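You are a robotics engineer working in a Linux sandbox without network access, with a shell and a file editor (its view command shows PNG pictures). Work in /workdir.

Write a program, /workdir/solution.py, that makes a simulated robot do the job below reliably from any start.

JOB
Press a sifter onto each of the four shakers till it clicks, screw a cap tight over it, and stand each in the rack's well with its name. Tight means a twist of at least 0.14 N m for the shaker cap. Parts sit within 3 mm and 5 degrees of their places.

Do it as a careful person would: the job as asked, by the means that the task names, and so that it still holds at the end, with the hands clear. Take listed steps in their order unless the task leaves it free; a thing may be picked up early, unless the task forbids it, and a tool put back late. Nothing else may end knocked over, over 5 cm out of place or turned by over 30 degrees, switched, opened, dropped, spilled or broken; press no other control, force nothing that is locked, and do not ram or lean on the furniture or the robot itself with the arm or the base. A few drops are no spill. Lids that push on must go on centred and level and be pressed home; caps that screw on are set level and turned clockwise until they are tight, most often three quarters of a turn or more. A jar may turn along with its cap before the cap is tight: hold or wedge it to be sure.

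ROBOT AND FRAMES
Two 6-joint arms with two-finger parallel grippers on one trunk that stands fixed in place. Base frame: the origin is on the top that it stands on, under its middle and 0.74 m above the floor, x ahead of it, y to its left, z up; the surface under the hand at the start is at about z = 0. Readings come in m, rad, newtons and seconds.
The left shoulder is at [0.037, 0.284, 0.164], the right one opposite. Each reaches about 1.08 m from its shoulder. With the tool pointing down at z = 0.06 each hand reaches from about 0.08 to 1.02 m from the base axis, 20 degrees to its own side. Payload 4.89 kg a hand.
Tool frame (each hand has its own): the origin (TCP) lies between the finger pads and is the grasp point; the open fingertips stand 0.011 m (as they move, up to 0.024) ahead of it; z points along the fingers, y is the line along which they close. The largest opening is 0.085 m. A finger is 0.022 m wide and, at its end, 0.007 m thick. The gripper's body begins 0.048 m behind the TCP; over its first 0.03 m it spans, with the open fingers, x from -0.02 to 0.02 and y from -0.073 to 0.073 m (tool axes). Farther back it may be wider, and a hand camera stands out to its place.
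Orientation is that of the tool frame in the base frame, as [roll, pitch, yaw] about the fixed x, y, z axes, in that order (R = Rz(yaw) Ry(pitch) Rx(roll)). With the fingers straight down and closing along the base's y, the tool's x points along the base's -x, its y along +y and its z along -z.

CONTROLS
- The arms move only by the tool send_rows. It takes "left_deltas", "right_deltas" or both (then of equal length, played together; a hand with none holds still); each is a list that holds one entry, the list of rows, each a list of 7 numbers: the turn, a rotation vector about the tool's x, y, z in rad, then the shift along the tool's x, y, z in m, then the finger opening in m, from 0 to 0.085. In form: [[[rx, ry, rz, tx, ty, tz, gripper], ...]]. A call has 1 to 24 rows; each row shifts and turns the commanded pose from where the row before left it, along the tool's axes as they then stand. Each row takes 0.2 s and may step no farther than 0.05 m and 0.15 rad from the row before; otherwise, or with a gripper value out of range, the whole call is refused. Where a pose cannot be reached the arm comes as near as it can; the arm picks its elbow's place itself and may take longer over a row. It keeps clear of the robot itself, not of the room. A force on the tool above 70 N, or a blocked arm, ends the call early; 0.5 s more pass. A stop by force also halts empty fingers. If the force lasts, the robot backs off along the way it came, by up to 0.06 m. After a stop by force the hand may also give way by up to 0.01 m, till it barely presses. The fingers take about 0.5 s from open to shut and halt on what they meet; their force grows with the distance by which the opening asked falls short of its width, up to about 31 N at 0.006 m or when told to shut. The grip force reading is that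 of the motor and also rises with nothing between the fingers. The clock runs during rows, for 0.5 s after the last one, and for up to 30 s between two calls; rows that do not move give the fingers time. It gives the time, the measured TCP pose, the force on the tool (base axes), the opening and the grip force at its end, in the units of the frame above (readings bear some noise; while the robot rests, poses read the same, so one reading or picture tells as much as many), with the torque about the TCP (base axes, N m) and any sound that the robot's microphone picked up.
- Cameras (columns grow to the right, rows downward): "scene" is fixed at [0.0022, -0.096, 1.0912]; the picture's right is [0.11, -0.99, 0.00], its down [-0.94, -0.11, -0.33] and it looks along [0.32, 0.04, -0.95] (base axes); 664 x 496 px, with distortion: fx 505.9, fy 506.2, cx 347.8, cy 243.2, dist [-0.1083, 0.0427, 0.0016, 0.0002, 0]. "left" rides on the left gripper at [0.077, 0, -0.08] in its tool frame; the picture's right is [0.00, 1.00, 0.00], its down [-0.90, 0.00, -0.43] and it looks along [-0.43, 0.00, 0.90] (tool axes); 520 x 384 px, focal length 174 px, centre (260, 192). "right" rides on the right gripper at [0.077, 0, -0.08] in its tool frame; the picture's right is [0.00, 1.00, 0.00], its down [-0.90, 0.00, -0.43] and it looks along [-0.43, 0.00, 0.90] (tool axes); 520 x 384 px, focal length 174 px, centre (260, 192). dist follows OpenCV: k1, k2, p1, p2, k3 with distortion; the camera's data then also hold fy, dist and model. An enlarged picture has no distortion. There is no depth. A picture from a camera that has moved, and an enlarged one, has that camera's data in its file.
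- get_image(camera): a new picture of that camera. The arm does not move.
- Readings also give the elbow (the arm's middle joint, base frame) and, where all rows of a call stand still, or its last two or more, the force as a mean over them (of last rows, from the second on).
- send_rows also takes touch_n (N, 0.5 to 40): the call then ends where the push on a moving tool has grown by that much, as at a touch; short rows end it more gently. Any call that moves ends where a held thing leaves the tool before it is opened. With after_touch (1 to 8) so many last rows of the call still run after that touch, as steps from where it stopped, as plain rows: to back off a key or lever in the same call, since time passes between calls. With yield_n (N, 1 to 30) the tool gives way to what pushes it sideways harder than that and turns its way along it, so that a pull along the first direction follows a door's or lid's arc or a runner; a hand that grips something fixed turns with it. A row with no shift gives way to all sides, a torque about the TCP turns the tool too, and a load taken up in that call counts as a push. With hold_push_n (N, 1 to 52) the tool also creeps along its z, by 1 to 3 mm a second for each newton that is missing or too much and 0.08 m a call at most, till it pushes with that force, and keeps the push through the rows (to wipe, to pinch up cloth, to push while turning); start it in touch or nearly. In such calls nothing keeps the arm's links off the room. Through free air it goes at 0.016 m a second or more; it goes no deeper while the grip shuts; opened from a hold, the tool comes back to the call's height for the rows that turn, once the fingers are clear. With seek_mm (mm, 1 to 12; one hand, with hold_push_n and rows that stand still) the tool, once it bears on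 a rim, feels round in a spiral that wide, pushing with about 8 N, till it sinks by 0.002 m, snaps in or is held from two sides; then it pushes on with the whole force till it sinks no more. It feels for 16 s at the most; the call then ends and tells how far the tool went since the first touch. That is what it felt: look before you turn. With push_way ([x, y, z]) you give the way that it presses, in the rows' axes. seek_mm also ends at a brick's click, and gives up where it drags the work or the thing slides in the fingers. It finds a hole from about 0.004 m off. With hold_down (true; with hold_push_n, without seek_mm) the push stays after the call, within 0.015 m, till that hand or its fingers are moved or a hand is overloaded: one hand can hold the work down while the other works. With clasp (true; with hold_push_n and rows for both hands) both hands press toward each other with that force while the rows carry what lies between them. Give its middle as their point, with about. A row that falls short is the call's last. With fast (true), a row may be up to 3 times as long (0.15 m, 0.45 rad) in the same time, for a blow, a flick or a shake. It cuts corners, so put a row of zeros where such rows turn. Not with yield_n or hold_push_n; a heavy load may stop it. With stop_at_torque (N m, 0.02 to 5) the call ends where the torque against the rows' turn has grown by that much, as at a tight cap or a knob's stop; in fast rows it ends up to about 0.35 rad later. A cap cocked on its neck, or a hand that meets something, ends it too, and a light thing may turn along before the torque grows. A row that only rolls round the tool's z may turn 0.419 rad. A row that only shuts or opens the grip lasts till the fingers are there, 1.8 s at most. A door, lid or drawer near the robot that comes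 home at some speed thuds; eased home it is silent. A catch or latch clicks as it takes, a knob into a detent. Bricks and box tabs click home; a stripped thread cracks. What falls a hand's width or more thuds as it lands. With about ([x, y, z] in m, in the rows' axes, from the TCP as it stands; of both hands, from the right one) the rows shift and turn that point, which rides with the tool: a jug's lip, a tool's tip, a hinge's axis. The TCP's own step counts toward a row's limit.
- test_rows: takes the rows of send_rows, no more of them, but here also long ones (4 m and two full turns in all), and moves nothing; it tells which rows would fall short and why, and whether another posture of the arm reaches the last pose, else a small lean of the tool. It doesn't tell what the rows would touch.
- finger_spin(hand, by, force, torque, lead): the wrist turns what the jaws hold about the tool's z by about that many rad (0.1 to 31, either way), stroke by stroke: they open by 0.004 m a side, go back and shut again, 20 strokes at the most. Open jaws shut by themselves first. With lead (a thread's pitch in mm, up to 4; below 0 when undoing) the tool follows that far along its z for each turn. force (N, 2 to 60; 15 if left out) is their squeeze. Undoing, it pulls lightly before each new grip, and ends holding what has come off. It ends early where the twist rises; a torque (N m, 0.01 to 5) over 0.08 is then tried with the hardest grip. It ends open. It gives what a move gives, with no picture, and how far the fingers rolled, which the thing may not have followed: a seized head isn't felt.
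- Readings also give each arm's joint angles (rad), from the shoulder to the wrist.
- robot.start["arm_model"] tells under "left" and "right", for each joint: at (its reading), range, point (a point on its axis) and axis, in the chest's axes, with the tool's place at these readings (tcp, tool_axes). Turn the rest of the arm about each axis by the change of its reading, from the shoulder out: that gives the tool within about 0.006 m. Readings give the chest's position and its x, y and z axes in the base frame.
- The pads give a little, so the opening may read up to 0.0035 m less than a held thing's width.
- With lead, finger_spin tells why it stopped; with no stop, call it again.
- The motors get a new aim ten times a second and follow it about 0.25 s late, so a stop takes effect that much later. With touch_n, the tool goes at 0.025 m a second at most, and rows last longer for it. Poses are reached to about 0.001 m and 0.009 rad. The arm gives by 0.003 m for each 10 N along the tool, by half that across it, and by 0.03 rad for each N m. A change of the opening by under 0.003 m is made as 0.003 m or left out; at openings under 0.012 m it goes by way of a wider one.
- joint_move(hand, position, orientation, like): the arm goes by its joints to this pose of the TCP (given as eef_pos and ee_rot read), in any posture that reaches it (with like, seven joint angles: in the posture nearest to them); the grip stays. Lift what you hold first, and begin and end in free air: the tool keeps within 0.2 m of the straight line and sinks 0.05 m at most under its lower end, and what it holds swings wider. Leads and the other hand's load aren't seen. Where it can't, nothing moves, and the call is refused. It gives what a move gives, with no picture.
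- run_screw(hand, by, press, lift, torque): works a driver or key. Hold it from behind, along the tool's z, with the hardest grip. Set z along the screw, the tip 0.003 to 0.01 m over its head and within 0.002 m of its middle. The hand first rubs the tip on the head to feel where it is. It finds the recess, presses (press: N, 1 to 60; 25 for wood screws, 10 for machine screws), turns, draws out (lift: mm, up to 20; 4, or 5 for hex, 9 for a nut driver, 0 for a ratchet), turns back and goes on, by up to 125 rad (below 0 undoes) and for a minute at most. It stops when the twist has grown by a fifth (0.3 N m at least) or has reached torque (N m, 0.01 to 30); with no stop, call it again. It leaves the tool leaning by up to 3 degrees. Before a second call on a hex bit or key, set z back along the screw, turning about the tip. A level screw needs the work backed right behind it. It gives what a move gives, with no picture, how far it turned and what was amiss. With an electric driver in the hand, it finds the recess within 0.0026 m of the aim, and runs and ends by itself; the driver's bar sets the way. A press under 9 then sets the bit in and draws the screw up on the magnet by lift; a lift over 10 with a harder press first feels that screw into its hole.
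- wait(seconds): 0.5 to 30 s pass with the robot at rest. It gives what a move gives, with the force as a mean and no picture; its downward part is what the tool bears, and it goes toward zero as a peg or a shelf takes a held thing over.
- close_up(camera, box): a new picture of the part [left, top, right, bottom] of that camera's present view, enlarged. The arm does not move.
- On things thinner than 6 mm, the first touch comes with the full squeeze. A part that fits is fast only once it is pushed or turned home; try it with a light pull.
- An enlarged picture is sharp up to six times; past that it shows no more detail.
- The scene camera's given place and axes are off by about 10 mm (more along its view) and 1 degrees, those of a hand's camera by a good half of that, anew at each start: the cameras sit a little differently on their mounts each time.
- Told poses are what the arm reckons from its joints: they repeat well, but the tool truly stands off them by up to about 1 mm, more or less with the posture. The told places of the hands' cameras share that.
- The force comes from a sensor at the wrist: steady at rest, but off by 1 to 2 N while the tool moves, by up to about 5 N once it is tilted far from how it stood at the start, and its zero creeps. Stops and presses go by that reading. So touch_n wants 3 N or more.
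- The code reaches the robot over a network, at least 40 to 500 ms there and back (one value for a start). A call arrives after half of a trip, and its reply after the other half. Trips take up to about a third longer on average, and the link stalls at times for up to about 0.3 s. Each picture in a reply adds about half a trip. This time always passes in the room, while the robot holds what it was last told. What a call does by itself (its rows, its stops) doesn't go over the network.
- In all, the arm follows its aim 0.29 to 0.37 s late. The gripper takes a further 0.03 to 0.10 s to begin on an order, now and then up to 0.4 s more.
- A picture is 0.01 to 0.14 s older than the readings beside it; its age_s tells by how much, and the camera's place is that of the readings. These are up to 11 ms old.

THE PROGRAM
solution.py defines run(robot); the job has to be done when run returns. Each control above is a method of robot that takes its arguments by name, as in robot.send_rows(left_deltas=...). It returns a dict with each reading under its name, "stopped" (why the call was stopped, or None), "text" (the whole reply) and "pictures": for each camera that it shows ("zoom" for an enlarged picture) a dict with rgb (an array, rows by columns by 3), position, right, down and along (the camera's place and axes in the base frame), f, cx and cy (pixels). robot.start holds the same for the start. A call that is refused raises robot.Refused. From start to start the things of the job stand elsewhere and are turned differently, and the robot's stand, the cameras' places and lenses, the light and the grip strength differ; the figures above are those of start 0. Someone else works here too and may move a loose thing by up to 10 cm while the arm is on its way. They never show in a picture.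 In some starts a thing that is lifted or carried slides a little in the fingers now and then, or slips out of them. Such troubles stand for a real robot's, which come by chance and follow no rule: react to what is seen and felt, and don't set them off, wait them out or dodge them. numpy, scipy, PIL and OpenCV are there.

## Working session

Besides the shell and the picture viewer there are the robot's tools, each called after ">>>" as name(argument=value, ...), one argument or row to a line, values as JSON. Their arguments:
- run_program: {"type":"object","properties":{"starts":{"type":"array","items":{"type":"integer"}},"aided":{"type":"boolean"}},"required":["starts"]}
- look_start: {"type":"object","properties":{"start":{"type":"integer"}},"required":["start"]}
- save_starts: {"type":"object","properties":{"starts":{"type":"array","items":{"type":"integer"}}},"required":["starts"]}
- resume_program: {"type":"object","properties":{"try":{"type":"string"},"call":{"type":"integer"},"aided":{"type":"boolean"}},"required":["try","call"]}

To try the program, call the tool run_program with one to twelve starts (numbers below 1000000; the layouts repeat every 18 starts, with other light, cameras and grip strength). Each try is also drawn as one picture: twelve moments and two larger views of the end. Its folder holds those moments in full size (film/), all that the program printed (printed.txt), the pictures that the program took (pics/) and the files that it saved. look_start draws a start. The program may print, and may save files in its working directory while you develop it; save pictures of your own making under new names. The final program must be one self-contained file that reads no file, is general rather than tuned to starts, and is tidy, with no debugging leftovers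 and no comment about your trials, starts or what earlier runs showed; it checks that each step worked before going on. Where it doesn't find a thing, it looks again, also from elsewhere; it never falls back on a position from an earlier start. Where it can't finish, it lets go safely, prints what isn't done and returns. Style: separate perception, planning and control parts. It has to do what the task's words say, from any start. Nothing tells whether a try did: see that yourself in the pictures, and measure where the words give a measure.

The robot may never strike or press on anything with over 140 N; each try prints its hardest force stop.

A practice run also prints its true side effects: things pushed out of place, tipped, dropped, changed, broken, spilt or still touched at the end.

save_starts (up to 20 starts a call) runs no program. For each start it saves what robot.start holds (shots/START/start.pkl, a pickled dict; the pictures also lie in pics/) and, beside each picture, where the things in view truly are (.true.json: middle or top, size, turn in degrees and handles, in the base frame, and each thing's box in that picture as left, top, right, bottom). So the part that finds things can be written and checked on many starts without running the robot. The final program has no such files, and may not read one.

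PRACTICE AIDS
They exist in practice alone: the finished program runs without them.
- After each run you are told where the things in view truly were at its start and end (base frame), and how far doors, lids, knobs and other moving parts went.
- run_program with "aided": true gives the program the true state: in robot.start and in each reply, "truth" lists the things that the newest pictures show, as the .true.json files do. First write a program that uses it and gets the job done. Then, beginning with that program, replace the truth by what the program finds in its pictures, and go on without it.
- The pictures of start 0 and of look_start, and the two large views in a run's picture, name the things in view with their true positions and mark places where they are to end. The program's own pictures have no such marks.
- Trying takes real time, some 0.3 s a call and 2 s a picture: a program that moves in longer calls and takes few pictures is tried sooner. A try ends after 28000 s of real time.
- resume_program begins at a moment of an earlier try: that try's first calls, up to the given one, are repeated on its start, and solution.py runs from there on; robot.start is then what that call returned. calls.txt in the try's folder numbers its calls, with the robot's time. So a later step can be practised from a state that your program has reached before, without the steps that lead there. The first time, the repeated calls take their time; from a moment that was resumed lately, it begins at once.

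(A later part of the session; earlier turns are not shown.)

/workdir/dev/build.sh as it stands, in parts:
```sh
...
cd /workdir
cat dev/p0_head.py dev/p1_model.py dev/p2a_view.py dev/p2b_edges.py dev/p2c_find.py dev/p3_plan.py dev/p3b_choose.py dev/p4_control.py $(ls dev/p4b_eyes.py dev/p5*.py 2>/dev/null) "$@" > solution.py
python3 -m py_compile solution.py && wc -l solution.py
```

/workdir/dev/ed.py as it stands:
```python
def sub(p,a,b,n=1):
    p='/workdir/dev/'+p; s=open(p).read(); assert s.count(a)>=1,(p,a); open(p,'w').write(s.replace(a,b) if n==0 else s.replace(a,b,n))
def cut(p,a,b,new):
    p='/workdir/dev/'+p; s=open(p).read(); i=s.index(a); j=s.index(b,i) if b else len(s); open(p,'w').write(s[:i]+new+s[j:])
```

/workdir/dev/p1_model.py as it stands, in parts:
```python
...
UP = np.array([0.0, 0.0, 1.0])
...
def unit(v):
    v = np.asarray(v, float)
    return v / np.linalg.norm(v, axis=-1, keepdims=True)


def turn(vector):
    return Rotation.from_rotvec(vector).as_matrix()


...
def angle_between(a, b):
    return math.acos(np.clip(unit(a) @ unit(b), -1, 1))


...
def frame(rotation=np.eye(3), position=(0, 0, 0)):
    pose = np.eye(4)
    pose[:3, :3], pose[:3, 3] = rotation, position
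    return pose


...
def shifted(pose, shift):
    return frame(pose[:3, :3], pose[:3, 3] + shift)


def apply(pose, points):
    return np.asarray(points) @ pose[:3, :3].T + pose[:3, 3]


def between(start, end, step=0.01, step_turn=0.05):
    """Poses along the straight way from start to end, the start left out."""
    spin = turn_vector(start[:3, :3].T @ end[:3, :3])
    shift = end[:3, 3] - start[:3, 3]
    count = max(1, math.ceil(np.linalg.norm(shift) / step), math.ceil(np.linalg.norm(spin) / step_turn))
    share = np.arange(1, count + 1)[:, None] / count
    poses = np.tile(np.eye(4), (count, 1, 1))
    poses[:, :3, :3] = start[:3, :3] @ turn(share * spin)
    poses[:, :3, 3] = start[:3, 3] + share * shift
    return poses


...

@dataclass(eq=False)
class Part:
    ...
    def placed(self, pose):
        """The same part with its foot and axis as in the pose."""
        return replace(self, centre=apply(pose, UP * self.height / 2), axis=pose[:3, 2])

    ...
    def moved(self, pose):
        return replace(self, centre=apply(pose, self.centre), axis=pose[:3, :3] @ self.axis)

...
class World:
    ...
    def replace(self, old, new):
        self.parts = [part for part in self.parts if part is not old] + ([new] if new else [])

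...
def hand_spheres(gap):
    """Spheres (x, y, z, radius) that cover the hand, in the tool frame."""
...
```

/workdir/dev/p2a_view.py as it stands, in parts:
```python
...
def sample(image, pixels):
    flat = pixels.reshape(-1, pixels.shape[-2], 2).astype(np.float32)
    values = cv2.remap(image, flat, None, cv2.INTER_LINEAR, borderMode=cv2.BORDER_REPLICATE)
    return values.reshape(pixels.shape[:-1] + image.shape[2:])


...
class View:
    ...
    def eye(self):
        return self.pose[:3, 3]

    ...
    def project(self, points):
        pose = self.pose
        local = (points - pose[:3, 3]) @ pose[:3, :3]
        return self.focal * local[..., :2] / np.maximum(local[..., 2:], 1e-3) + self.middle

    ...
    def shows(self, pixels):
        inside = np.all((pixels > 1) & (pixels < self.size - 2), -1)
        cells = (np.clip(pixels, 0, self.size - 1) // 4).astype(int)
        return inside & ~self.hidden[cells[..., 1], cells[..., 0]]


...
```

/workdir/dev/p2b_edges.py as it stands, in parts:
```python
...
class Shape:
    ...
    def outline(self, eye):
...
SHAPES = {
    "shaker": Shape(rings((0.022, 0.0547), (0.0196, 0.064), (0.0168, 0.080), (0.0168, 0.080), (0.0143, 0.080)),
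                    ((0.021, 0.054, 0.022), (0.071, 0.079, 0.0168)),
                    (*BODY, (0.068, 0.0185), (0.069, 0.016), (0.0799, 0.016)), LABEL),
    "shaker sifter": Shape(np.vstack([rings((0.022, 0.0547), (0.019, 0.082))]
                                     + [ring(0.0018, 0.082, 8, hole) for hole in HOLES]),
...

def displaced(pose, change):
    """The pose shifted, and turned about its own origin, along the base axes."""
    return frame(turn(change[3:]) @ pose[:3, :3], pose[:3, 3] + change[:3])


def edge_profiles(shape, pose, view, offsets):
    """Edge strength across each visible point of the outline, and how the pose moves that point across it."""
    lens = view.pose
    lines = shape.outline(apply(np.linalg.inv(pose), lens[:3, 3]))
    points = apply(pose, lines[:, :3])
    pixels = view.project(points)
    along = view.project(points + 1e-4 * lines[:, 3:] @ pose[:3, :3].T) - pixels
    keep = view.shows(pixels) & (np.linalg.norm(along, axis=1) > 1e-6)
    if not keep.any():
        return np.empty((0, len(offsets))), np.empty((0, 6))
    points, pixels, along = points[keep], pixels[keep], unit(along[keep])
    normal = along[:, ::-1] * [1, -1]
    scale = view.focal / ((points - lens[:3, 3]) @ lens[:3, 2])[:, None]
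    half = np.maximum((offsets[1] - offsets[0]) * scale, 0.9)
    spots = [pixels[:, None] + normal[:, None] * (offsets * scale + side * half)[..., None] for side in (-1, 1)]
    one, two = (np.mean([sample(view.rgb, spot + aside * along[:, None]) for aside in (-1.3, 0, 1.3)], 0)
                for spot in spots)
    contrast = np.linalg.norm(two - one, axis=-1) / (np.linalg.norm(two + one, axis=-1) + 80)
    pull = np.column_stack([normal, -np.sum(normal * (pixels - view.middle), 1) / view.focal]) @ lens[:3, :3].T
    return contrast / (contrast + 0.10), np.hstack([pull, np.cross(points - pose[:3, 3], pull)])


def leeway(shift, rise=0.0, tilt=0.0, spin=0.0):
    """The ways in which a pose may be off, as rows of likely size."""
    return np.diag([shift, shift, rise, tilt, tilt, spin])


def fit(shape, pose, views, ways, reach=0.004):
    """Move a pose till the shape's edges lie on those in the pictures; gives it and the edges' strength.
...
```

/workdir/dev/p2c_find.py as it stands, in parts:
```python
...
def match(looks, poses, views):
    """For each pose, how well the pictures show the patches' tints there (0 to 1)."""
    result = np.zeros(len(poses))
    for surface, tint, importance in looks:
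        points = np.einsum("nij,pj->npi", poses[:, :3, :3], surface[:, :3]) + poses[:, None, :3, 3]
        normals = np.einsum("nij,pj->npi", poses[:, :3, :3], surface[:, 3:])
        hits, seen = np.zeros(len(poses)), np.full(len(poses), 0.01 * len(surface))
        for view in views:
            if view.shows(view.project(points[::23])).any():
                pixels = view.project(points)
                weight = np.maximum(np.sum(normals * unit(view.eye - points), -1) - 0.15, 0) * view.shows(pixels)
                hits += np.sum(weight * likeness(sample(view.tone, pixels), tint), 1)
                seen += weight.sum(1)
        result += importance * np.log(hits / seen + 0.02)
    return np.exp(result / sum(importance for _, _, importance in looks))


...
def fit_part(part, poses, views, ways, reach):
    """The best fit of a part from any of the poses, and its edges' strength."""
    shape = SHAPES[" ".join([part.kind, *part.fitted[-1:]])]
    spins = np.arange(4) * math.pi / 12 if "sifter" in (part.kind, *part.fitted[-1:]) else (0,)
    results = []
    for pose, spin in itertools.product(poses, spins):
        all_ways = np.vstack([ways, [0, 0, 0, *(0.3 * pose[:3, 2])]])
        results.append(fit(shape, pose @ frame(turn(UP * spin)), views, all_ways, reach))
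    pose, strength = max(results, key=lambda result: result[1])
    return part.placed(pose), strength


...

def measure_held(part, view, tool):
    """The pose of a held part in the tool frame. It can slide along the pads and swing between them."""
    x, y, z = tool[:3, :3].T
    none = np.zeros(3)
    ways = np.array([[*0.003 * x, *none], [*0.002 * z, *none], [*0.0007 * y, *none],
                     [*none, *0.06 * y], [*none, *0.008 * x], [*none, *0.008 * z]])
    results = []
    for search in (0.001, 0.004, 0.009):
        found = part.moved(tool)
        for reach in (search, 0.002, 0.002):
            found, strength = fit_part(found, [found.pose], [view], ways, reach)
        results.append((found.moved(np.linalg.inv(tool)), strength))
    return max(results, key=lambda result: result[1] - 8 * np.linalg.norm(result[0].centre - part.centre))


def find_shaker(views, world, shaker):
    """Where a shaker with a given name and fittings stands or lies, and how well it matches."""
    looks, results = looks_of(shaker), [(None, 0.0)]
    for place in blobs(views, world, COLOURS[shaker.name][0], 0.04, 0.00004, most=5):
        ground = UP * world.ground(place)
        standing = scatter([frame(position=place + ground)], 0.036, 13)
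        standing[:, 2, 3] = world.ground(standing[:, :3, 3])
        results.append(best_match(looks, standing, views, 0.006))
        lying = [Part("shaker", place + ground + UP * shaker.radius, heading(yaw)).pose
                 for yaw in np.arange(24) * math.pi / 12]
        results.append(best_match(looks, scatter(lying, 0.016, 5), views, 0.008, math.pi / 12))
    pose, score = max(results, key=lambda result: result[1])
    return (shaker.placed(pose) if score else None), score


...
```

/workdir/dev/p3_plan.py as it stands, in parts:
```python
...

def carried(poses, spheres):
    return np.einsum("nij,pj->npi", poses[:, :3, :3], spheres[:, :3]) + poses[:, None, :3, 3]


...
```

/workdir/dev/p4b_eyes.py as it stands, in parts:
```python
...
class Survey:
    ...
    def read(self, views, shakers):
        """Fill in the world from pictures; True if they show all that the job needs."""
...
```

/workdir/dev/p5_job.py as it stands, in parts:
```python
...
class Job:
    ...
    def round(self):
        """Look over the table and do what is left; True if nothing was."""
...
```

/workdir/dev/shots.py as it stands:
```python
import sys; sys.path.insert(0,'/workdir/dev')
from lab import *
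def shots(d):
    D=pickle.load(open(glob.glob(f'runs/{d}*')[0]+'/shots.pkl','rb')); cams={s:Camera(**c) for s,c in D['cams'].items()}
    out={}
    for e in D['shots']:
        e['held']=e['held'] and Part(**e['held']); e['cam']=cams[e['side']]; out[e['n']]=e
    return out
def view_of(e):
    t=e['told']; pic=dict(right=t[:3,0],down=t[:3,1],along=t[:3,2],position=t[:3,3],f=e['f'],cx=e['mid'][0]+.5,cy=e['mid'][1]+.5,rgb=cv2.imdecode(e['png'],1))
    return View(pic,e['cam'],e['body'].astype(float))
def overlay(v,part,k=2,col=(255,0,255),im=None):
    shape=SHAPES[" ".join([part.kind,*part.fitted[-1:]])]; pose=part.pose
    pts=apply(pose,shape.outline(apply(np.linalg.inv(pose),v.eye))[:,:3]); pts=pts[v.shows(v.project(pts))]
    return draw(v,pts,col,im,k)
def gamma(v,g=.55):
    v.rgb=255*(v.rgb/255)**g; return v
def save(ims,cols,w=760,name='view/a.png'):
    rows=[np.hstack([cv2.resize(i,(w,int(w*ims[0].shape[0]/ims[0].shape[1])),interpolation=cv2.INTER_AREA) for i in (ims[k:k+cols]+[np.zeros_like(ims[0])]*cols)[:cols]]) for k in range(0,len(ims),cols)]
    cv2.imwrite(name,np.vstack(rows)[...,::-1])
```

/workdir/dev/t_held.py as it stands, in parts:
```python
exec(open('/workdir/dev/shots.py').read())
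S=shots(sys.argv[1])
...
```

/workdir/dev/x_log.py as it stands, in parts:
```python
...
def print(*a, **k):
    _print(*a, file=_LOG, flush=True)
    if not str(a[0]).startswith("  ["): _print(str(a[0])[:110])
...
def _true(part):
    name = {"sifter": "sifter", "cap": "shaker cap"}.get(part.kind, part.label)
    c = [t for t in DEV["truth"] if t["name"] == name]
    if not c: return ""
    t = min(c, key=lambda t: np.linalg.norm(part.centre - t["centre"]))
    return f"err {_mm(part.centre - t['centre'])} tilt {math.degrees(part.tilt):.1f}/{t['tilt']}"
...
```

```bash
cd /workdir; cat > dev/t_held2.py <<'E'
exec(open('/workdir/dev/shots.py').read())
import re
rng=np.random.default_rng(0)
def hand_view(e):
    h=hand_spheres(2*e['held'].radius if e['held'] else .085); e=dict(e,body=np.column_stack([apply(e['tool'],h[:,:3]),h[:,3]+.002])); return view_of(e)
slide,swing=float(sys.argv[1]),float(sys.argv[2])
res={}
for run in sys.argv[3:]:
    S=shots(run); ns=[int(m) for m in re.findall(r'\[(\d+) t\d+\] held',open(glob.glob(f'runs/{run}*')[0]+'/log.txt').read())]
    for n in ns:
        e=S[n]; v=hand_view(e); h=e['held']; p=h.moved(e['tool'])
        name={"sifter": "sifter", "cap": "shaker cap"}.get(p.kind, p.label); c=[t for t in e['truth'] if t['name']==name]
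        if not c: continue
        t=min(c,key=lambda t:np.linalg.norm(p.centre-t['centre']))
        a=rng.uniform(0,7); h2=replace(h,centre=h.centre+slide*np.array([math.cos(a),0,math.sin(a)]),axis=turn([0,swing*rng.choice([-1,1]),0])@h.axis)
        g,s=measure_held(h2,v,e['tool']); p=g.moved(e['tool']); err=(p.centre-t['centre'])@e['tool'][:3,:3]*1000; dt=math.degrees(p.tilt)-t['tilt']
        key=p.kind+''.join(p.fitted[-1:]); res.setdefault(key,[]).append([*err,dt,s])
        if np.linalg.norm(err)>2.2 or abs(dt)>3 or s<.3: print(run,n,h.label,'lean',round(angle_between(h.axis,-UP),2),err.round(1),round(dt,1),round(s,2))
for k,r in res.items(): r=np.array(r); print(k,len(r),'median',np.median(r,0).round(2),'mad',np.median(np.abs(r-np.median(r,0)),0).round(2),'min s',r[:,4].min().round(2))
E
time python3 dev/t_held2.py 0 0 017_start3 017_start8 017_start13; python3 dev/t_held2.py 0.005 0.12 017_start3 017_start8 017_start13
```

```text
017_start8 370 pepper shaker lean 0.0 [-0.3  0.1 -2.2] 0.7 0.66
017_start13 177 cayenne shaker lean 0.0 [ 3.4  0.7 -3.9] 1.9 0.34
shaker 11 median [-0.05  0.13 -0.01  0.58  0.45] mad [0.48 0.6  0.59 0.11 0.03] min s 0.34
sifter 30 median [ 0.04  0.28 -0.36  0.49  0.48] mad [0.43 0.37 0.46 0.36 0.04] min s 0.37
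cap 26 median [ 0.38  0.02 -0.43  0.27  0.63] mad [0.48 0.41 0.19 0.14 0.02] min s 0.42
shakercap 22 median [-0.07  0.24 -0.57  0.43  0.63] mad [0.39 0.4  0.38 0.32 0.02] min s 0.52
017_start3 65 pepper shaker lean 0.0 [ 1.8 -1.   0.3] 5.4 0.42
017_start3 83 sifter lean 0.01 [ 2.4 -0.1  0.5] 6.3 0.19
017_start3 164 salt shaker lean 0.01 [ 3.   0.2 -0.1] 4.9 0.32
017_start3 345 cayenne shaker lean 0.01 [ 5.   0.3 -3.3] 3.0 0.46
017_start3 363 garlic shaker lean 0.24 [3.2 0.4 5.4] 8.6 0.35
017_start3 480 garlic shaker lean 0.01 [-3.2  0.2 -2. ] 10.0 0.5
017_start8 63 cayenne shaker lean 0.24 [ 2.9 -0.1  4.5] 4.0 0.49
017_start8 195 salt shaker lean 0.0 [3.6 0.6 4.4] 6.1 0.39
017_start8 303 pepper shaker lean 0.0 [ 4.1  0.6 -0.1] 6.0 0.4
017_start8 370 pepper shaker lean 0.0 [-0.1  0.2 -2.3] 0.4 0.65
017_start8 408 garlic shaker lean 0.0 [ 4.6  0.5 -5.6] 8.5 0.45
017_start8 444 sifter lean 0.01 [ 2.1  0.4 -1.8] 0.4 0.57
017_start13 78 sifter lean 0.02 [ 4.5 -0.6 -4.2] 7.9 0.29
017_start13 135 garlic shaker lean 0.0 [-1.2 -0.1  2.9] -0.4 0.46
017_start13 177 cayenne shaker lean 0.0 [ 4.6  0.  -4.8] 10.9 0.36
017_start13 247 sifter lean 0.0 [ 1.5  0.2 -3.3] 2.2 0.44
017_start13 490 salt shaker lean 0.87 [ 1.6 -0.5 -4.9] 0.9 0.47
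shaker 11 median [ 3.    0.12 -0.08  5.41  0.42] mad [1.17 0.35 4.49 3.05 0.04] min s 0.32
sifter 30 median [ 0.34  0.26 -0.52  1.1   0.45] mad [0.43 0.36 0.59 0.71 0.04] min s 0.19
cap 26 median [ 0.44  0.03 -0.44  0.29  0.63] mad [0.57 0.4  0.23 0.18 0.03] min s 0.42
shakercap 22 median [-0.1   0.27 -0.57  0.44  0.62] mad [0.35 0.3  0.37 0.39 0.02] min s 0.46
real	0m19.531s
user	0m19.600s
sys	0m0.116s
```

```bash
cd /workdir; cat > /tmp/a.py <<'E'
exec(open('dev/shots.py').read())
ims=[]
for run,n in (('017_start13',177),('017_start8',408)):
    S=shots(run); e=S[n]; h=hand_spheres(.044); e=dict(e,body=np.column_stack([apply(e['tool'],h[:,:3]),h[:,3]+.002])); v=view_of(e)
    print(e['held'],[t for t in e['truth'] if t['name']==e['held'].label], e['held'].moved(e['tool']).centre)
    for r in (.001,.002,.004):
        g,s=fit_part(e['held'].moved(e['tool']),[e['held'].moved(e['tool']).pose],[v],leeway(.002,.002,.02),r); print(r,g.centre.round(4),g.tilt,s)
    gamma(v,.8); im=overlay(v,e['held'].moved(e['tool']),3,(0,0,255)); H,W=im.shape[:2]; ims.append(im[:,W//5:-W//5])
save(ims,2,780)
E
python3 /tmp/a.py
```

```text
Part(kind='shaker', centre=array([2.94457062e-05, 0.00000000e+00, 1.49007687e-02]), axis=array([-1.49206659e-21,  0.00000000e+00, -1.00000000e+00]), name='cayenne', fitted=()) [{'name': 'cayenne shaker', 'centre': [0.163, -0.028, 0.142], 'size': [0.044, 0.044, 0.08], 'yaw': 67.0, 'tilt': 0, 'foot_top_z': [0.102, 0.182]}] [ 0.16332682 -0.02780874  0.14849923]
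0.001 [ 0.1627 -0.0253  0.1473] 0.010791885272616599 0.31639841198921204
0.002 [ 0.1627 -0.0253  0.1473] 0.010917426881650814 0.3173467218875885
0.004 [ 0.163  -0.0259  0.1459] 0.010238486665105887 0.3027336895465851
Part(kind='shaker', centre=array([-2.64248843e-05, -0.00000000e+00,  1.50998038e-02]), axis=array([ 0.002   ,  0.      , -0.999998]), name='garlic', fitted=()) [{'name': 'garlic shaker', 'centre': [0.226, 0.001, 0.15], 'size': [0.044, 0.044, 0.08], 'yaw': -135.0, 'tilt': 1, 'foot_top_z': [0.11, 0.19]}] [0.22633924 0.00053827 0.15010035]
0.001 [0.2252 0.0009 0.1503] 0.014578821314617206 0.44716206192970276
0.002 [0.2252 0.0009 0.1503] 0.014575897666246212 0.4471827745437622
0.004 [0.2252 0.0009 0.1503] 0.014570900423649155 0.44661906361579895
```

View /workdir/view/a.png

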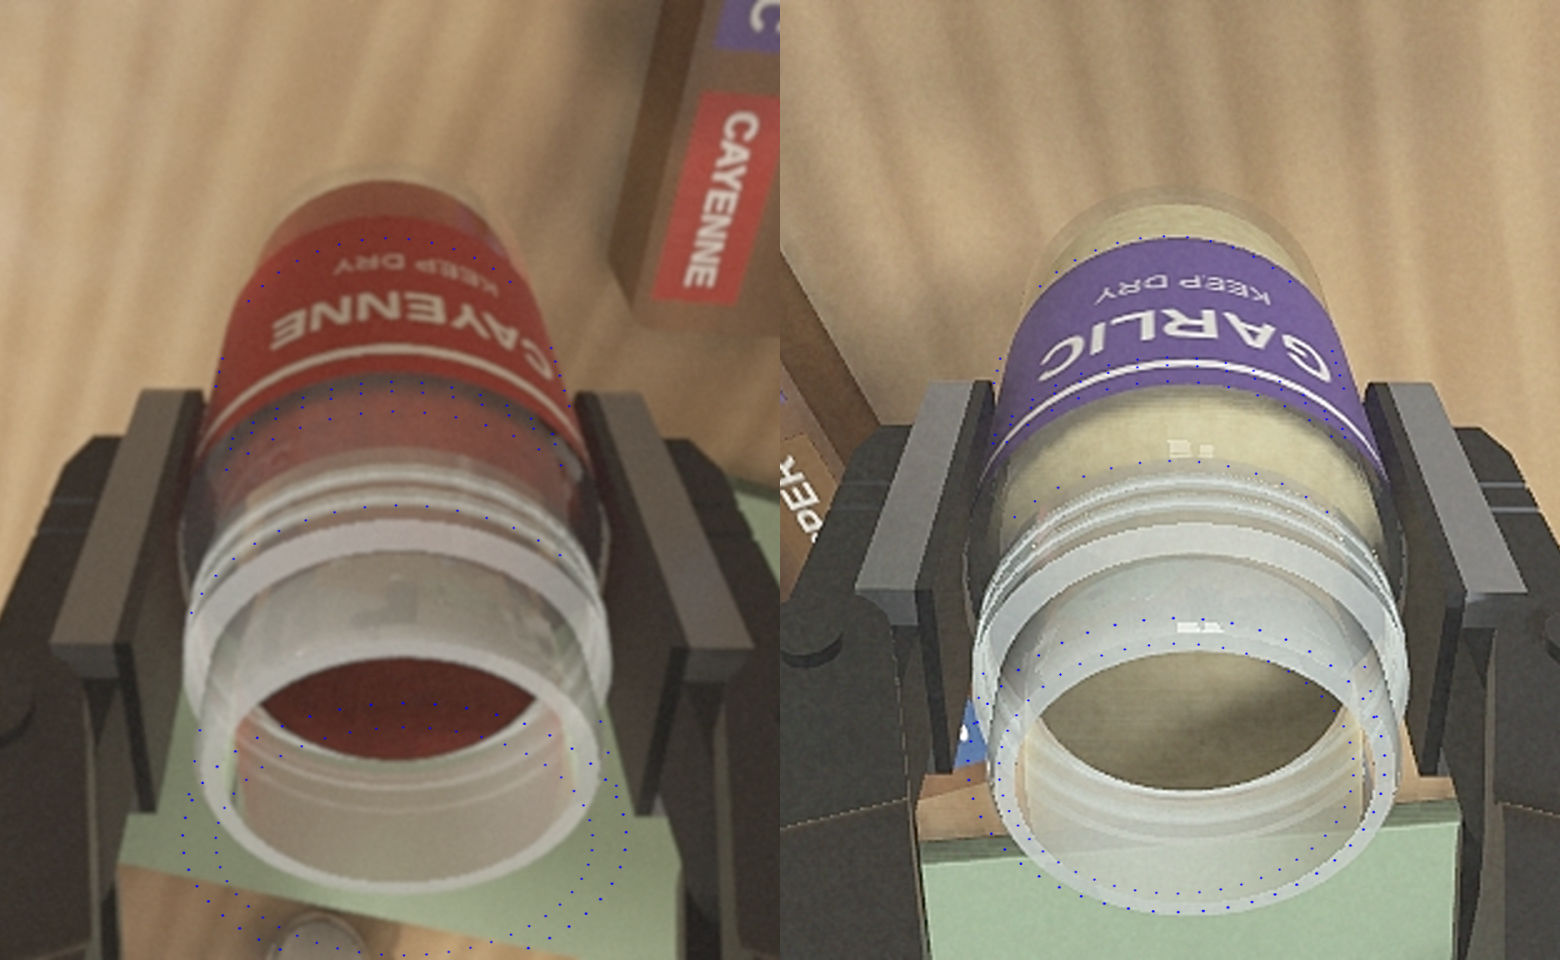

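```bash
cd /workdir; python3 - <<'E'
exec(open('dev/ed.py').read())
sub('p2b_edges.py','''    contrast = np.linalg.norm(two - one, axis=-1) / (np.linalg.norm(two + one, axis=-1) + 80)
''','')
sub('p2b_edges.py','return contrast / (contrast + 0.10), np.hstack','return edge_strength(one, two), np.hstack')
sub('p2b_edges.py','def edge_profiles(','''def edge_strength(one, two):
    """How much two colours differ, from 0 to 1."""
    contrast = np.linalg.norm(two - one, axis=-1) / (np.linalg.norm(two + one, axis=-1) + 80)
    return contrast / (contrast + 0.10)


def edge_scores(shape, poses, view, width):
    """For each of many like poses, the mean strength of the edges within a width of the shape's outline."""
    middle = poses[len(poses) // 2]
    lines = shape.outline(apply(np.linalg.inv(middle), view.eye))
    pixels, ahead = (view.project(carried(poses, points)) for points in (lines[:, :3], lines[:, :3] + 1e-4 * lines[:, 3:]))
    half = width * view.focal / np.linalg.norm(middle[:3, 3] - view.eye)
    normal = unit(ahead - pixels + 1e-9)[..., ::-1] * [half, -half]
    smooth, shown = cv2.GaussianBlur(view.rgb, (0, 0), half / 3), view.shows(pixels)
    return np.sum(shown * edge_strength(sample(smooth, pixels + normal), sample(smooth, pixels - normal)), 1) / (shown.sum(1) + 10)


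def edge_profiles(''')
cut('p3_plan.py','def carried(','@dataclass','')
sub('p1_model.py','def between(','''def carried(poses, points):
    """Each of the points as each of the poses carries it."""
    return np.einsum("nij,pj->npi", poses[:, :3, :3], points[:, :3]) + poses[:, None, :3, 3]


def between(''')
sub('p2c_find.py','''np.einsum("nij,pj->npi", poses[:, :3, :3], surface[:, :3]) + poses[:, None, :3, 3]''','carried(poses, surface)')
sub('p2c_find.py','''    shape = SHAPES[" ".join([part.kind, *part.fitted[-1:]])]
''','')
sub('p2c_find.py','results.append(fit(shape, pose @','results.append(fit(shape_of(part), pose @')
sub('p2b_edges.py','def displaced(','''def shape_of(part):
    return SHAPES[" ".join([part.kind, *part.fitted[-1:]])]


def displaced(''')
cut('p2c_find.py','def measure_held(','def find_shaker','''def measure_held(part, view, tool):
    """The pose of a held part in the tool frame. It can slide along the pads and swing between them."""
    x, y, z = tool[:3, :3].T
    none = np.zeros(3)
    ways = np.array([[*0.003 * x, *none], [*0.002 * z, *none], [*0.0007 * y, *none],
                     [*none, *0.06 * y], [*none, *0.008 * x], [*none, *0.008 * z]])
    slides = np.linspace(-0.012, 0.012, 21)
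    swings = np.linspace(-0.2, 0.2, 11 if part.kind == "shaker" else 5)
    grid = np.array(list(itertools.product(swings, slides, [0], slides)))
    poses = tool @ np.repeat([replace(part, axis=turn([0, swing, 0]) @ part.axis).pose for swing in swings],
                             len(slides) ** 2, 0)
    poses[:, :3, 3] += grid[:, 1:] @ tool[:3, :3].T
    scores = edge_scores(shape_of(part), poses, view, 0.0007).reshape(len(swings), len(slides), -1)
    peaks = np.where(scores == ndimage.maximum_filter(scores, 3), scores, 0).ravel()
    results = []
    for pose in (part.moved(tool).pose, *poses[np.argsort(-peaks)[:4]]):
        for _ in range(2):
            found, strength = fit_part(part, [pose], [view], ways, 0.0012)
            pose = found.pose
        results.append((found.moved(np.linalg.inv(tool)), strength))
    return max(results, key=lambda result: result[1] - 4 * np.linalg.norm(result[0].centre - part.centre))


''')
E
time python3 dev/t_held2.py 0 0 017_start3 017_start8 017_start13; python3 dev/t_held2.py 0.006 0.12 017_start3 017_start8 017_start13
```

```text
017_start8 370 pepper shaker lean 0.0 [-0.4  0.1 -2.2] 0.8 0.66
017_start8 444 sifter lean 0.01 [ 1.9  0.5 -1.6] 0.0 0.58
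shaker 11 median [-0.05  0.13 -0.02  0.51  0.46] mad [0.37 0.61 0.55 0.21 0.03] min s 0.39
sifter 30 median [-0.01  0.3  -0.48  0.52  0.48] mad [0.46 0.37 0.43 0.35 0.04] min s 0.38
cap 26 median [ 0.37  0.03 -0.43  0.3   0.62] mad [0.52 0.41 0.21 0.15 0.03] min s 0.42
shakercap 22 median [-0.07  0.27 -0.58  0.44  0.63] mad [0.38 0.37 0.37 0.34 0.02] min s 0.51
017_start3 363 garlic shaker lean 0.24 [-1.8  0.5  0.2] 18.3 0.42
017_start3 458 garlic shaker lean 0.01 [ 1.6  0.4 -4.5] 1.2 0.54
017_start8 195 salt shaker lean 0.0 [ 8.7  0.5 -1.2] 15.9 0.47
017_start8 318 sifter lean 0.0 [ 1.7  1.4 -0.5] 1.0 0.56
017_start8 370 pepper shaker lean 0.0 [-0.4  0.1 -2.2] 0.7 0.66
017_start8 408 garlic shaker lean 0.0 [ 4.7  0.4 -5.6] 8.4 0.45
017_start13 490 salt shaker lean 0.87 [ 3.5 -0.6 -1.5] 6.6 0.47
shaker 11 median [ 0.41  0.14 -0.02  0.77  0.46] mad [1.5  0.36 0.59 0.35 0.04] min s 0.4
sifter 30 median [ 0.03  0.3  -0.58  0.74  0.47] mad [0.44 0.38 0.48 0.29 0.04] min s 0.36
cap 26 median [ 0.4   0.03 -0.41  0.29  0.63] mad [0.53 0.41 0.24 0.13 0.03] min s 0.42
shakercap 22 median [-0.06  0.25 -0.56  0.44  0.63] mad [0.39 0.37 0.4  0.33 0.02] min s 0.5
real	0m53.063s
user	0m51.378s
sys	0m2.612s
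```

```bash
cd /workdir; python3 - <<'E'
exec(open('dev/ed.py').read())
cut('p2c_find.py','def measure_held(','def find_shaker','''def measure_held(part, view, tool):
    """The pose of a held part in the tool frame and the strength of its edges.

    The part can slide along the pads and swing between them; it counts as slid only where that fits clearly better.
    """
    def fitted(pose, spread):
        axes = np.kron(np.eye(2), tool[:3, :3].T)[[0, 2, 1, 3, 4, 5]]
        found, strength = fit_part(part, [pose], [view], axes * np.array(spread)[:, None], 0.0012)
        return found.moved(np.linalg.inv(tool)), strength

    slides = np.linspace(-0.012, 0.012, 21)
    swings = np.linspace(-0.2, 0.2, 11 if part.kind == "shaker" else 5)
    poses = np.array([replace(part, axis=turn([0, swing, 0]) @ part.axis).pose for swing in swings])
    poses = np.repeat(poses, len(slides) ** 2, 0)
    poses[:, :3, 3] += np.tile(list(itertools.product(slides, [0], slides)), (len(swings), 1))
    scores = edge_scores(shape_of(part), tool @ poses, view, 0.0007).reshape(len(swings), len(slides), -1)
    peaks = np.where(scores == ndimage.maximum_filter(scores, 3), scores, 0).ravel()
    slid = [fitted(tool @ pose, (0.002, 0.002, 0.0007, 0.008, 0.05, 0.008)) for pose in poses[np.argsort(-peaks)[:5]]]
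    slid = max(slid, key=lambda result: result[1] - 0.3 * angle_between(result[0].axis, part.axis))
    still = fitted(part.moved(tool).pose, (0.001, 0.0002, 0.0005, 0.005, 0.015, 0.005))
    return slid if slid[1] - 0.3 * angle_between(slid[0].axis, part.axis) > still[1] + 0.04 else still


''')
E
time python3 dev/t_held2.py 0 0 017_start3 017_start8 017_start13; python3 dev/t_held2.py 0.005 0.0 017_start3 017_start8 017_start13;  python3 dev/t_held2.py 0.002 0.05 017_start3 017_start8 017_start13
```

```text
shaker 11 median [0.13 0.13 0.29 0.29 0.44] mad [0.26 0.54 0.27 0.19 0.03] min s 0.39
sifter 30 median [-0.24  0.27 -0.02  0.14  0.46] mad [0.51 0.3  0.46 0.32 0.04] min s 0.37
cap 26 median [ 0.34  0.01 -0.31  0.2   0.6 ] mad [0.67 0.35 0.3  0.12 0.04] min s 0.42
shakercap 22 median [ 0.02  0.25 -0.5   0.32  0.62] mad [0.39 0.29 0.37 0.21 0.01] min s 0.5
017_start3 363 garlic shaker lean 0.24 [ 0.1  0.5 -4.1] 12.0 0.44
017_start8 82 sifter lean 0.0 [ 1.8  1.1 -3.6] 3.6 0.39
017_start8 195 salt shaker lean 0.0 [1.4 1.  9.4] 4.6 0.42
017_start8 215 sifter lean 0.04 [ 0.4 -0.2  1.8] 3.8 0.32
017_start8 370 pepper shaker lean 0.0 [-0.3  0.1 -2.3] 0.7 0.66
017_start8 408 garlic shaker lean 0.0 [ 2.8 -0.4  8.8] 2.8 0.4
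shaker 11 median [0.16 0.07 0.53 0.63 0.44] mad [1.09 0.49 0.77 0.37 0.03] min s 0.4
sifter 30 median [-0.19  0.27 -0.4   0.38  0.47] mad [0.37 0.35 0.45 0.24 0.05] min s 0.32
cap 26 median [ 0.39  0.06 -0.42  0.23  0.62] mad [0.49 0.38 0.24 0.13 0.03] min s 0.42
shakercap 22 median [-0.03  0.26 -0.54  0.4   0.63] mad [0.33 0.28 0.41 0.26 0.01] min s 0.51
017_start3 65 pepper shaker lean 0.0 [-3.6 -0.9  3.4] 2.7 0.41
017_start3 363 garlic shaker lean 0.24 [-0.1  0.5 -4.2] 12.5 0.43
017_start8 195 salt shaker lean 0.0 [1.3 1.1 9.4] 4.8 0.42
017_start8 212 sifter lean 0.0 [ 1.1  0.3 -0.6] 3.5 0.41
017_start8 215 sifter lean 0.04 [ 2.2 -0.2 -0.9] 0.8 0.35
017_start8 370 pepper shaker lean 0.0 [-0.1  0.1 -2.4] 0.5 0.65
017_start8 392 pepper shaker lean 0.01 [ 1.9  0.2 -8. ] 11.5 0.64
017_start8 408 garlic shaker lean 0.0 [-2.5 -0.6 10.7] 7.7 0.41
017_start8 444 sifter lean 0.01 [ 2.3  0.5 -2.2] 1.7 0.53
017_start8 555 garlic shaker lean 0.01 [ 1.8  1.4 -0.3] 0.9 0.52
017_start13 189 sifter lean 0.0 [ 0.4  0.9 -2.2] 2.0 0.56
017_start13 351 sifter lean 0.23 [ 1.1  0.1 -2.4] 1.1 0.4
shaker 11 median [-0.1   0.08  0.5   0.64  0.42] mad [0.92 0.57 0.96 0.41 0.01] min s 0.39
sifter 30 median [ 0.43  0.28 -0.84  1.67  0.45] mad [0.63 0.35 0.63 0.75 0.05] min s 0.35
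cap 26 median [ 0.24  0.06 -0.06  0.73  0.59] mad [0.76 0.36 0.45 0.47 0.03] min s 0.36
shakercap 22 median [-0.1   0.21 -0.59  0.49  0.62] mad [0.25 0.3  0.4  0.34 0.02] min s 0.51
real	0m41.392s
user	0m39.926s
sys	0m2.382s
```

```bash
cd /workdir; cat > /tmp/a.py <<'E'
exec(open('dev/shots.py').read())
ims=[]
for run,n in (('017_start8',392),('017_start8',195),('017_start3',363)):
    S=shots(run); e=S[n]; h=hand_spheres(.044); e=dict(e,body=np.column_stack([apply(e['tool'],h[:,:3]),h[:,3]+.002])); v=view_of(e); h=e['held']
    best=None
    for a in np.arange(8)*.8:
        for sw in (-.05,.05):
            g,s=measure_held(replace(h,centre=h.centre+.002*np.array([math.cos(a),0,math.sin(a)]),axis=turn([0,sw,0])@h.axis),v,e['tool'])
            d=np.linalg.norm(g.centre-h.centre); 
            if best is None or d>best[0]: best=(d,g,s)
    g0,s0=measure_held(h,v,e['tool']); print(n,s0,best[2],best[1].centre-h.centre,best[1].axis)
    gamma(v,.7); im=overlay(v,g0.moved(e['tool']),3,(0,0,255)); im=overlay(v,best[1].moved(e['tool']),3,(255,0,0),im); H,W=im.shape[:2]; ims.append(im[:,W//4:-W//4])
save(ims,3,520)
E
python3 /tmp/a.py
```

```text
392 0.621537983417511 0.6397820115089417 [ 0.00289096  0.00061854 -0.00641975] [ 0.22208288  0.00471649 -0.97501638]
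195 0.4695618152618408 0.42306095361709595 [-0.00340155  0.00044047  0.00991543] [ 0.18348217  0.00261707 -0.98301955]
363 0.4383115768432617 0.38845980167388916 [-0.00715332  0.00049811  0.00465728] [ 0.47965576  0.00339141 -0.8774502 ]
```

View /workdir/view/a.png

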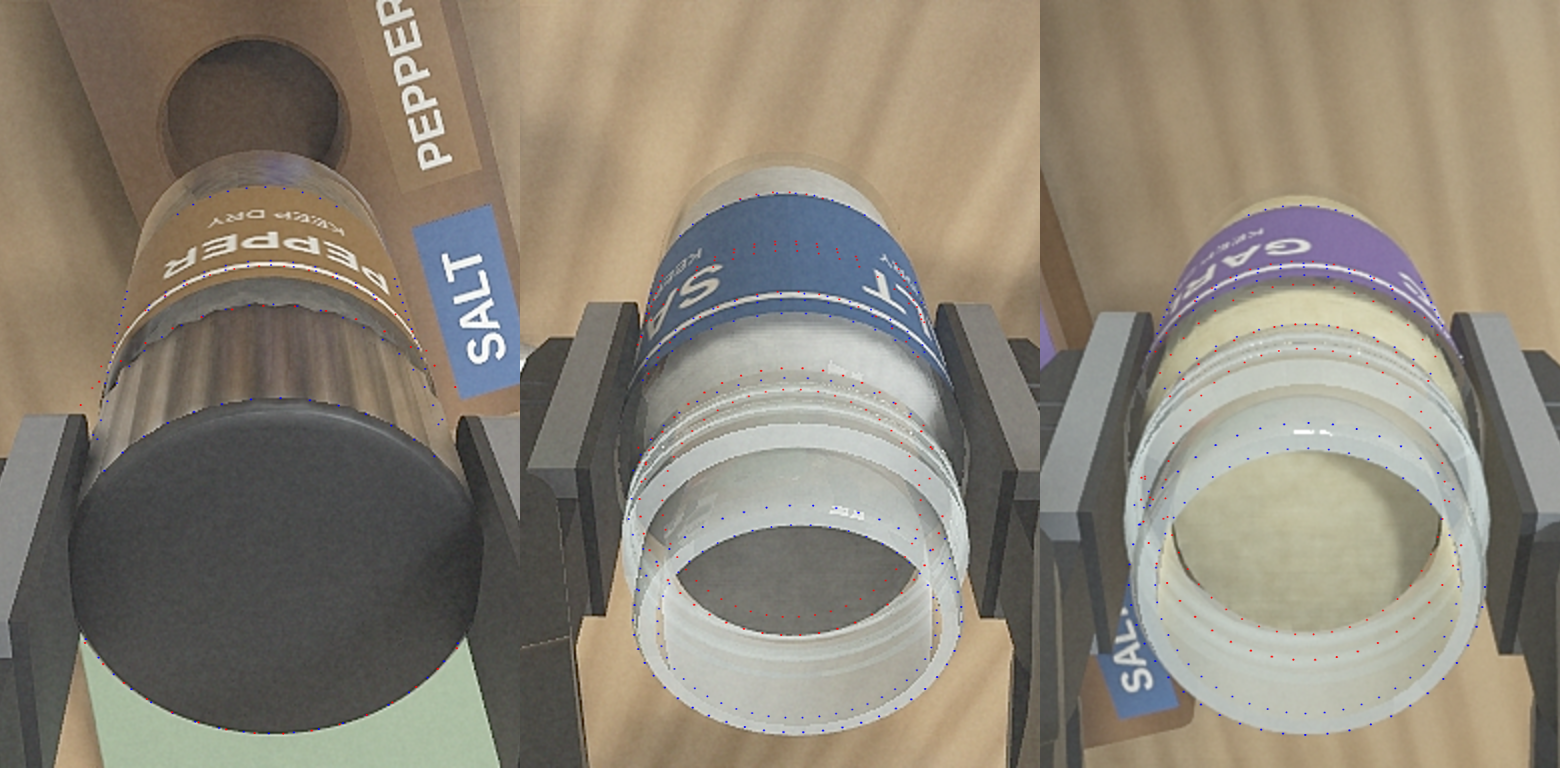

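```bash
cd /workdir; python3 - <<'E'
exec(open('dev/ed.py').read())
cut('p2b_edges.py','def edge_scores(','def edge_profiles','''def edge_scores(lines, poses, view, width):
    """For each of some poses, the mean strength of the edges within a width of an outline."""
    pixels, ahead = (view.project(carried(poses, points)) for points in (lines[:, :3], lines[:, :3] + 1e-4 * lines[:, 3:]))
    half = width * view.focal / np.linalg.norm(poses[:, :3, 3].mean(0) - view.eye)
    normal = unit(ahead - pixels + 1e-9)[..., ::-1] * [half, -half]
    smooth, shown = cv2.GaussianBlur(view.rgb, (0, 0), half / 3), view.shows(pixels)
    strength = edge_strength(sample(smooth, pixels + normal), sample(smooth, pixels - normal))
    return np.sum(shown * strength, 1) / (shown.sum(1) + 10)


''')
cut('p2c_find.py','def measure_held(','def find_shaker','''def measure_held(part, view, tool):
    """The pose of a held part in the tool frame and the strength of its edges.

    The part can slide along the pads and swing between them; it counts as slid only where that fits clearly better.
    """
    def fitted(pose, spread):
        for _ in range(2):
            pose, strength = fit(shape, pose, [view], axes * np.array(spread)[:, None], 0.0012)
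        return pose, strength

    axes = np.kron(np.eye(2), tool[:3, :3].T)[[0, 2, 1, 3, 4, 5]]
    shape, known = shape_of(part, holes=False), tool @ part.pose
    lines = shape.outline(apply(np.linalg.inv(known), view.eye))
    slides = np.linspace(-0.012, 0.012, 25)
    swings = np.linspace(-0.2, 0.2, 15 if part.kind == "shaker" else 7)
    poses = np.array([frame(turn([0, swing, 0]), part.centre) @ shifted(part.pose, -part.centre) for swing in swings])
    poses = np.repeat(poses, len(slides) ** 2, 0)
    poses[:, :3, 3] += np.tile(list(itertools.product(slides, [0], slides)), (len(swings), 1))
    scores = edge_scores(lines, tool @ poses, view, 0.0007).reshape(len(swings), len(slides), -1)
    peaks = np.where(scores == ndimage.maximum_filter(scores, 3), scores, 0).ravel()
    results = [fitted(known, (0.0008, 0.0002, 0.0004, 0.004, 0.012, 0.004))]
    results += [fitted(pose, (0.002, 0.002, 0.0007, 0.008, 0.05, 0.008))
                for pose in (known, *tool @ poses[np.argsort(-peaks)[:8]])]
    scores = edge_scores(lines, np.array([pose for pose, _ in results]), view, 0.0004)
    scores -= [0.2 * angle_between(pose[:3, 2], known[:3, 2]) + 0.03 * (index > 0) for index, (pose, _) in enumerate(results)]
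    pose, strength = results[scores.argmax()]
    return part.placed(np.linalg.inv(tool) @ pose), strength


''')
sub('p2b_edges.py','''def shape_of(part):
    return SHAPES[" ".join([part.kind, *part.fitted[-1:]])]''','''def shape_of(part, holes=True):
    """A part's shape; without the holes round a sifter's middle it looks the same however it is turned."""
    shape = SHAPES[" ".join([part.kind, *part.fitted[-1:]])]
    return shape if holes else replace(shape, edges=shape.edges[np.abs(np.hypot(*shape.edges.T[:2]) - 0.0095) > 0.002])''')
E
time python3 dev/t_held2.py 0 0 017_start3 017_start8 017_start13; python3 dev/t_held2.py 0.005 0.0 017_start3 017_start8 017_start13;  python3 dev/t_held2.py 0.002 0.05 017_start3 017_start8 017_start13
```

```text
017_start8 370 pepper shaker lean 0.0 [-0.3  0.1 -2.3] 0.7 0.66
017_start13 490 salt shaker lean 0.87 [ 4.8 -0.6  0.1] 9.7 0.49
shaker 11 median [0.18 0.14 0.22 0.3  0.45] mad [0.22 0.61 0.29 0.21 0.04] min s 0.39
sifter 30 median [-0.21  0.27  0.12  0.15  0.45] mad [0.61 0.31 0.43 0.27 0.05] min s 0.34
cap 26 median [ 0.33  0.04 -0.16  0.23  0.62] mad [0.68 0.38 0.33 0.17 0.04] min s 0.37
shakercap 22 median [ 0.02  0.28 -0.52  0.4   0.63] mad [0.44 0.36 0.33 0.29 0.01] min s 0.5
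017_start3 80 sifter lean 0.0 [ 0.9 -0.4 -1.1] 3.2 0.51
017_start3 363 garlic shaker lean 0.24 [ 0.1  0.5 -4.1] 12.1 0.43
017_start8 195 salt shaker lean 0.0 [-0.9  1.4  0.3] 3.4 0.45
017_start8 370 pepper shaker lean 0.0 [-0.3  0.1 -2.3] 0.7 0.66
017_start8 408 garlic shaker lean 0.0 [ 4.6  0.4 -5.6] 8.4 0.45
017_start13 189 sifter lean 0.0 [ 0.2  1.  -2.1] 2.4 0.55
017_start13 490 salt shaker lean 0.87 [ 4.9 -0.6  0.1] 9.8 0.49
shaker 11 median [0.31 0.14 0.08 0.81 0.45] mad [1.22 0.58 0.43 0.57 0.03] min s 0.39
sifter 30 median [-0.2   0.3  -0.11  0.38  0.45] mad [0.45 0.34 0.55 0.37 0.05] min s 0.35
cap 26 median [ 0.43  0.03 -0.44  0.25  0.63] mad [0.51 0.41 0.27 0.18 0.03] min s 0.42
shakercap 22 median [-0.08  0.26 -0.55  0.42  0.63] mad [0.37 0.38 0.34 0.33 0.01] min s 0.52
017_start3 179 sifter lean 0.0 [ 0.7  0.3 -0.2] 3.0 0.41
017_start3 363 garlic shaker lean 0.24 [ 0.1  0.5 -4.1] 12.1 0.43
017_start8 63 cayenne shaker lean 0.24 [ 7.1 -0.1  3.5] -0.2 0.47
017_start8 195 salt shaker lean 0.0 [-0.9  1.4  0.3] 3.4 0.45
017_start8 212 sifter lean 0.0 [ 1.7  0.4 -1.6] 4.5 0.39
017_start8 370 pepper shaker lean 0.0 [-0.3  0.1 -2.2] 0.7 0.66
017_start8 408 garlic shaker lean 0.0 [ 1.4  0.5 10.2] 3.5 0.42
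017_start8 444 sifter lean 0.01 [ 2.3  0.5 -2.2] 1.8 0.5
017_start13 189 sifter lean 0.0 [ 0.3  1.  -2.1] 2.4 0.55
017_start13 490 salt shaker lean 0.87 [ 5.  -0.6  0.1] 9.9 0.49
shaker 11 median [0.37 0.14 0.31 0.88 0.45] mad [1.02 0.4  0.54 0.64 0.02] min s 0.39
sifter 30 median [ 0.27  0.3  -0.36  1.4   0.43] mad [0.43 0.35 0.82 1.   0.05] min s 0.36
cap 26 median [ 0.39  0.03 -0.34  0.3   0.63] mad [0.65 0.41 0.34 0.26 0.03] min s 0.42
shakercap 22 median [-0.08  0.25 -0.58  0.44  0.63] mad [0.37 0.38 0.36 0.34 0.01] min s 0.51
real	1m13.947s
user	1m8.370s
sys	0m7.054s
```

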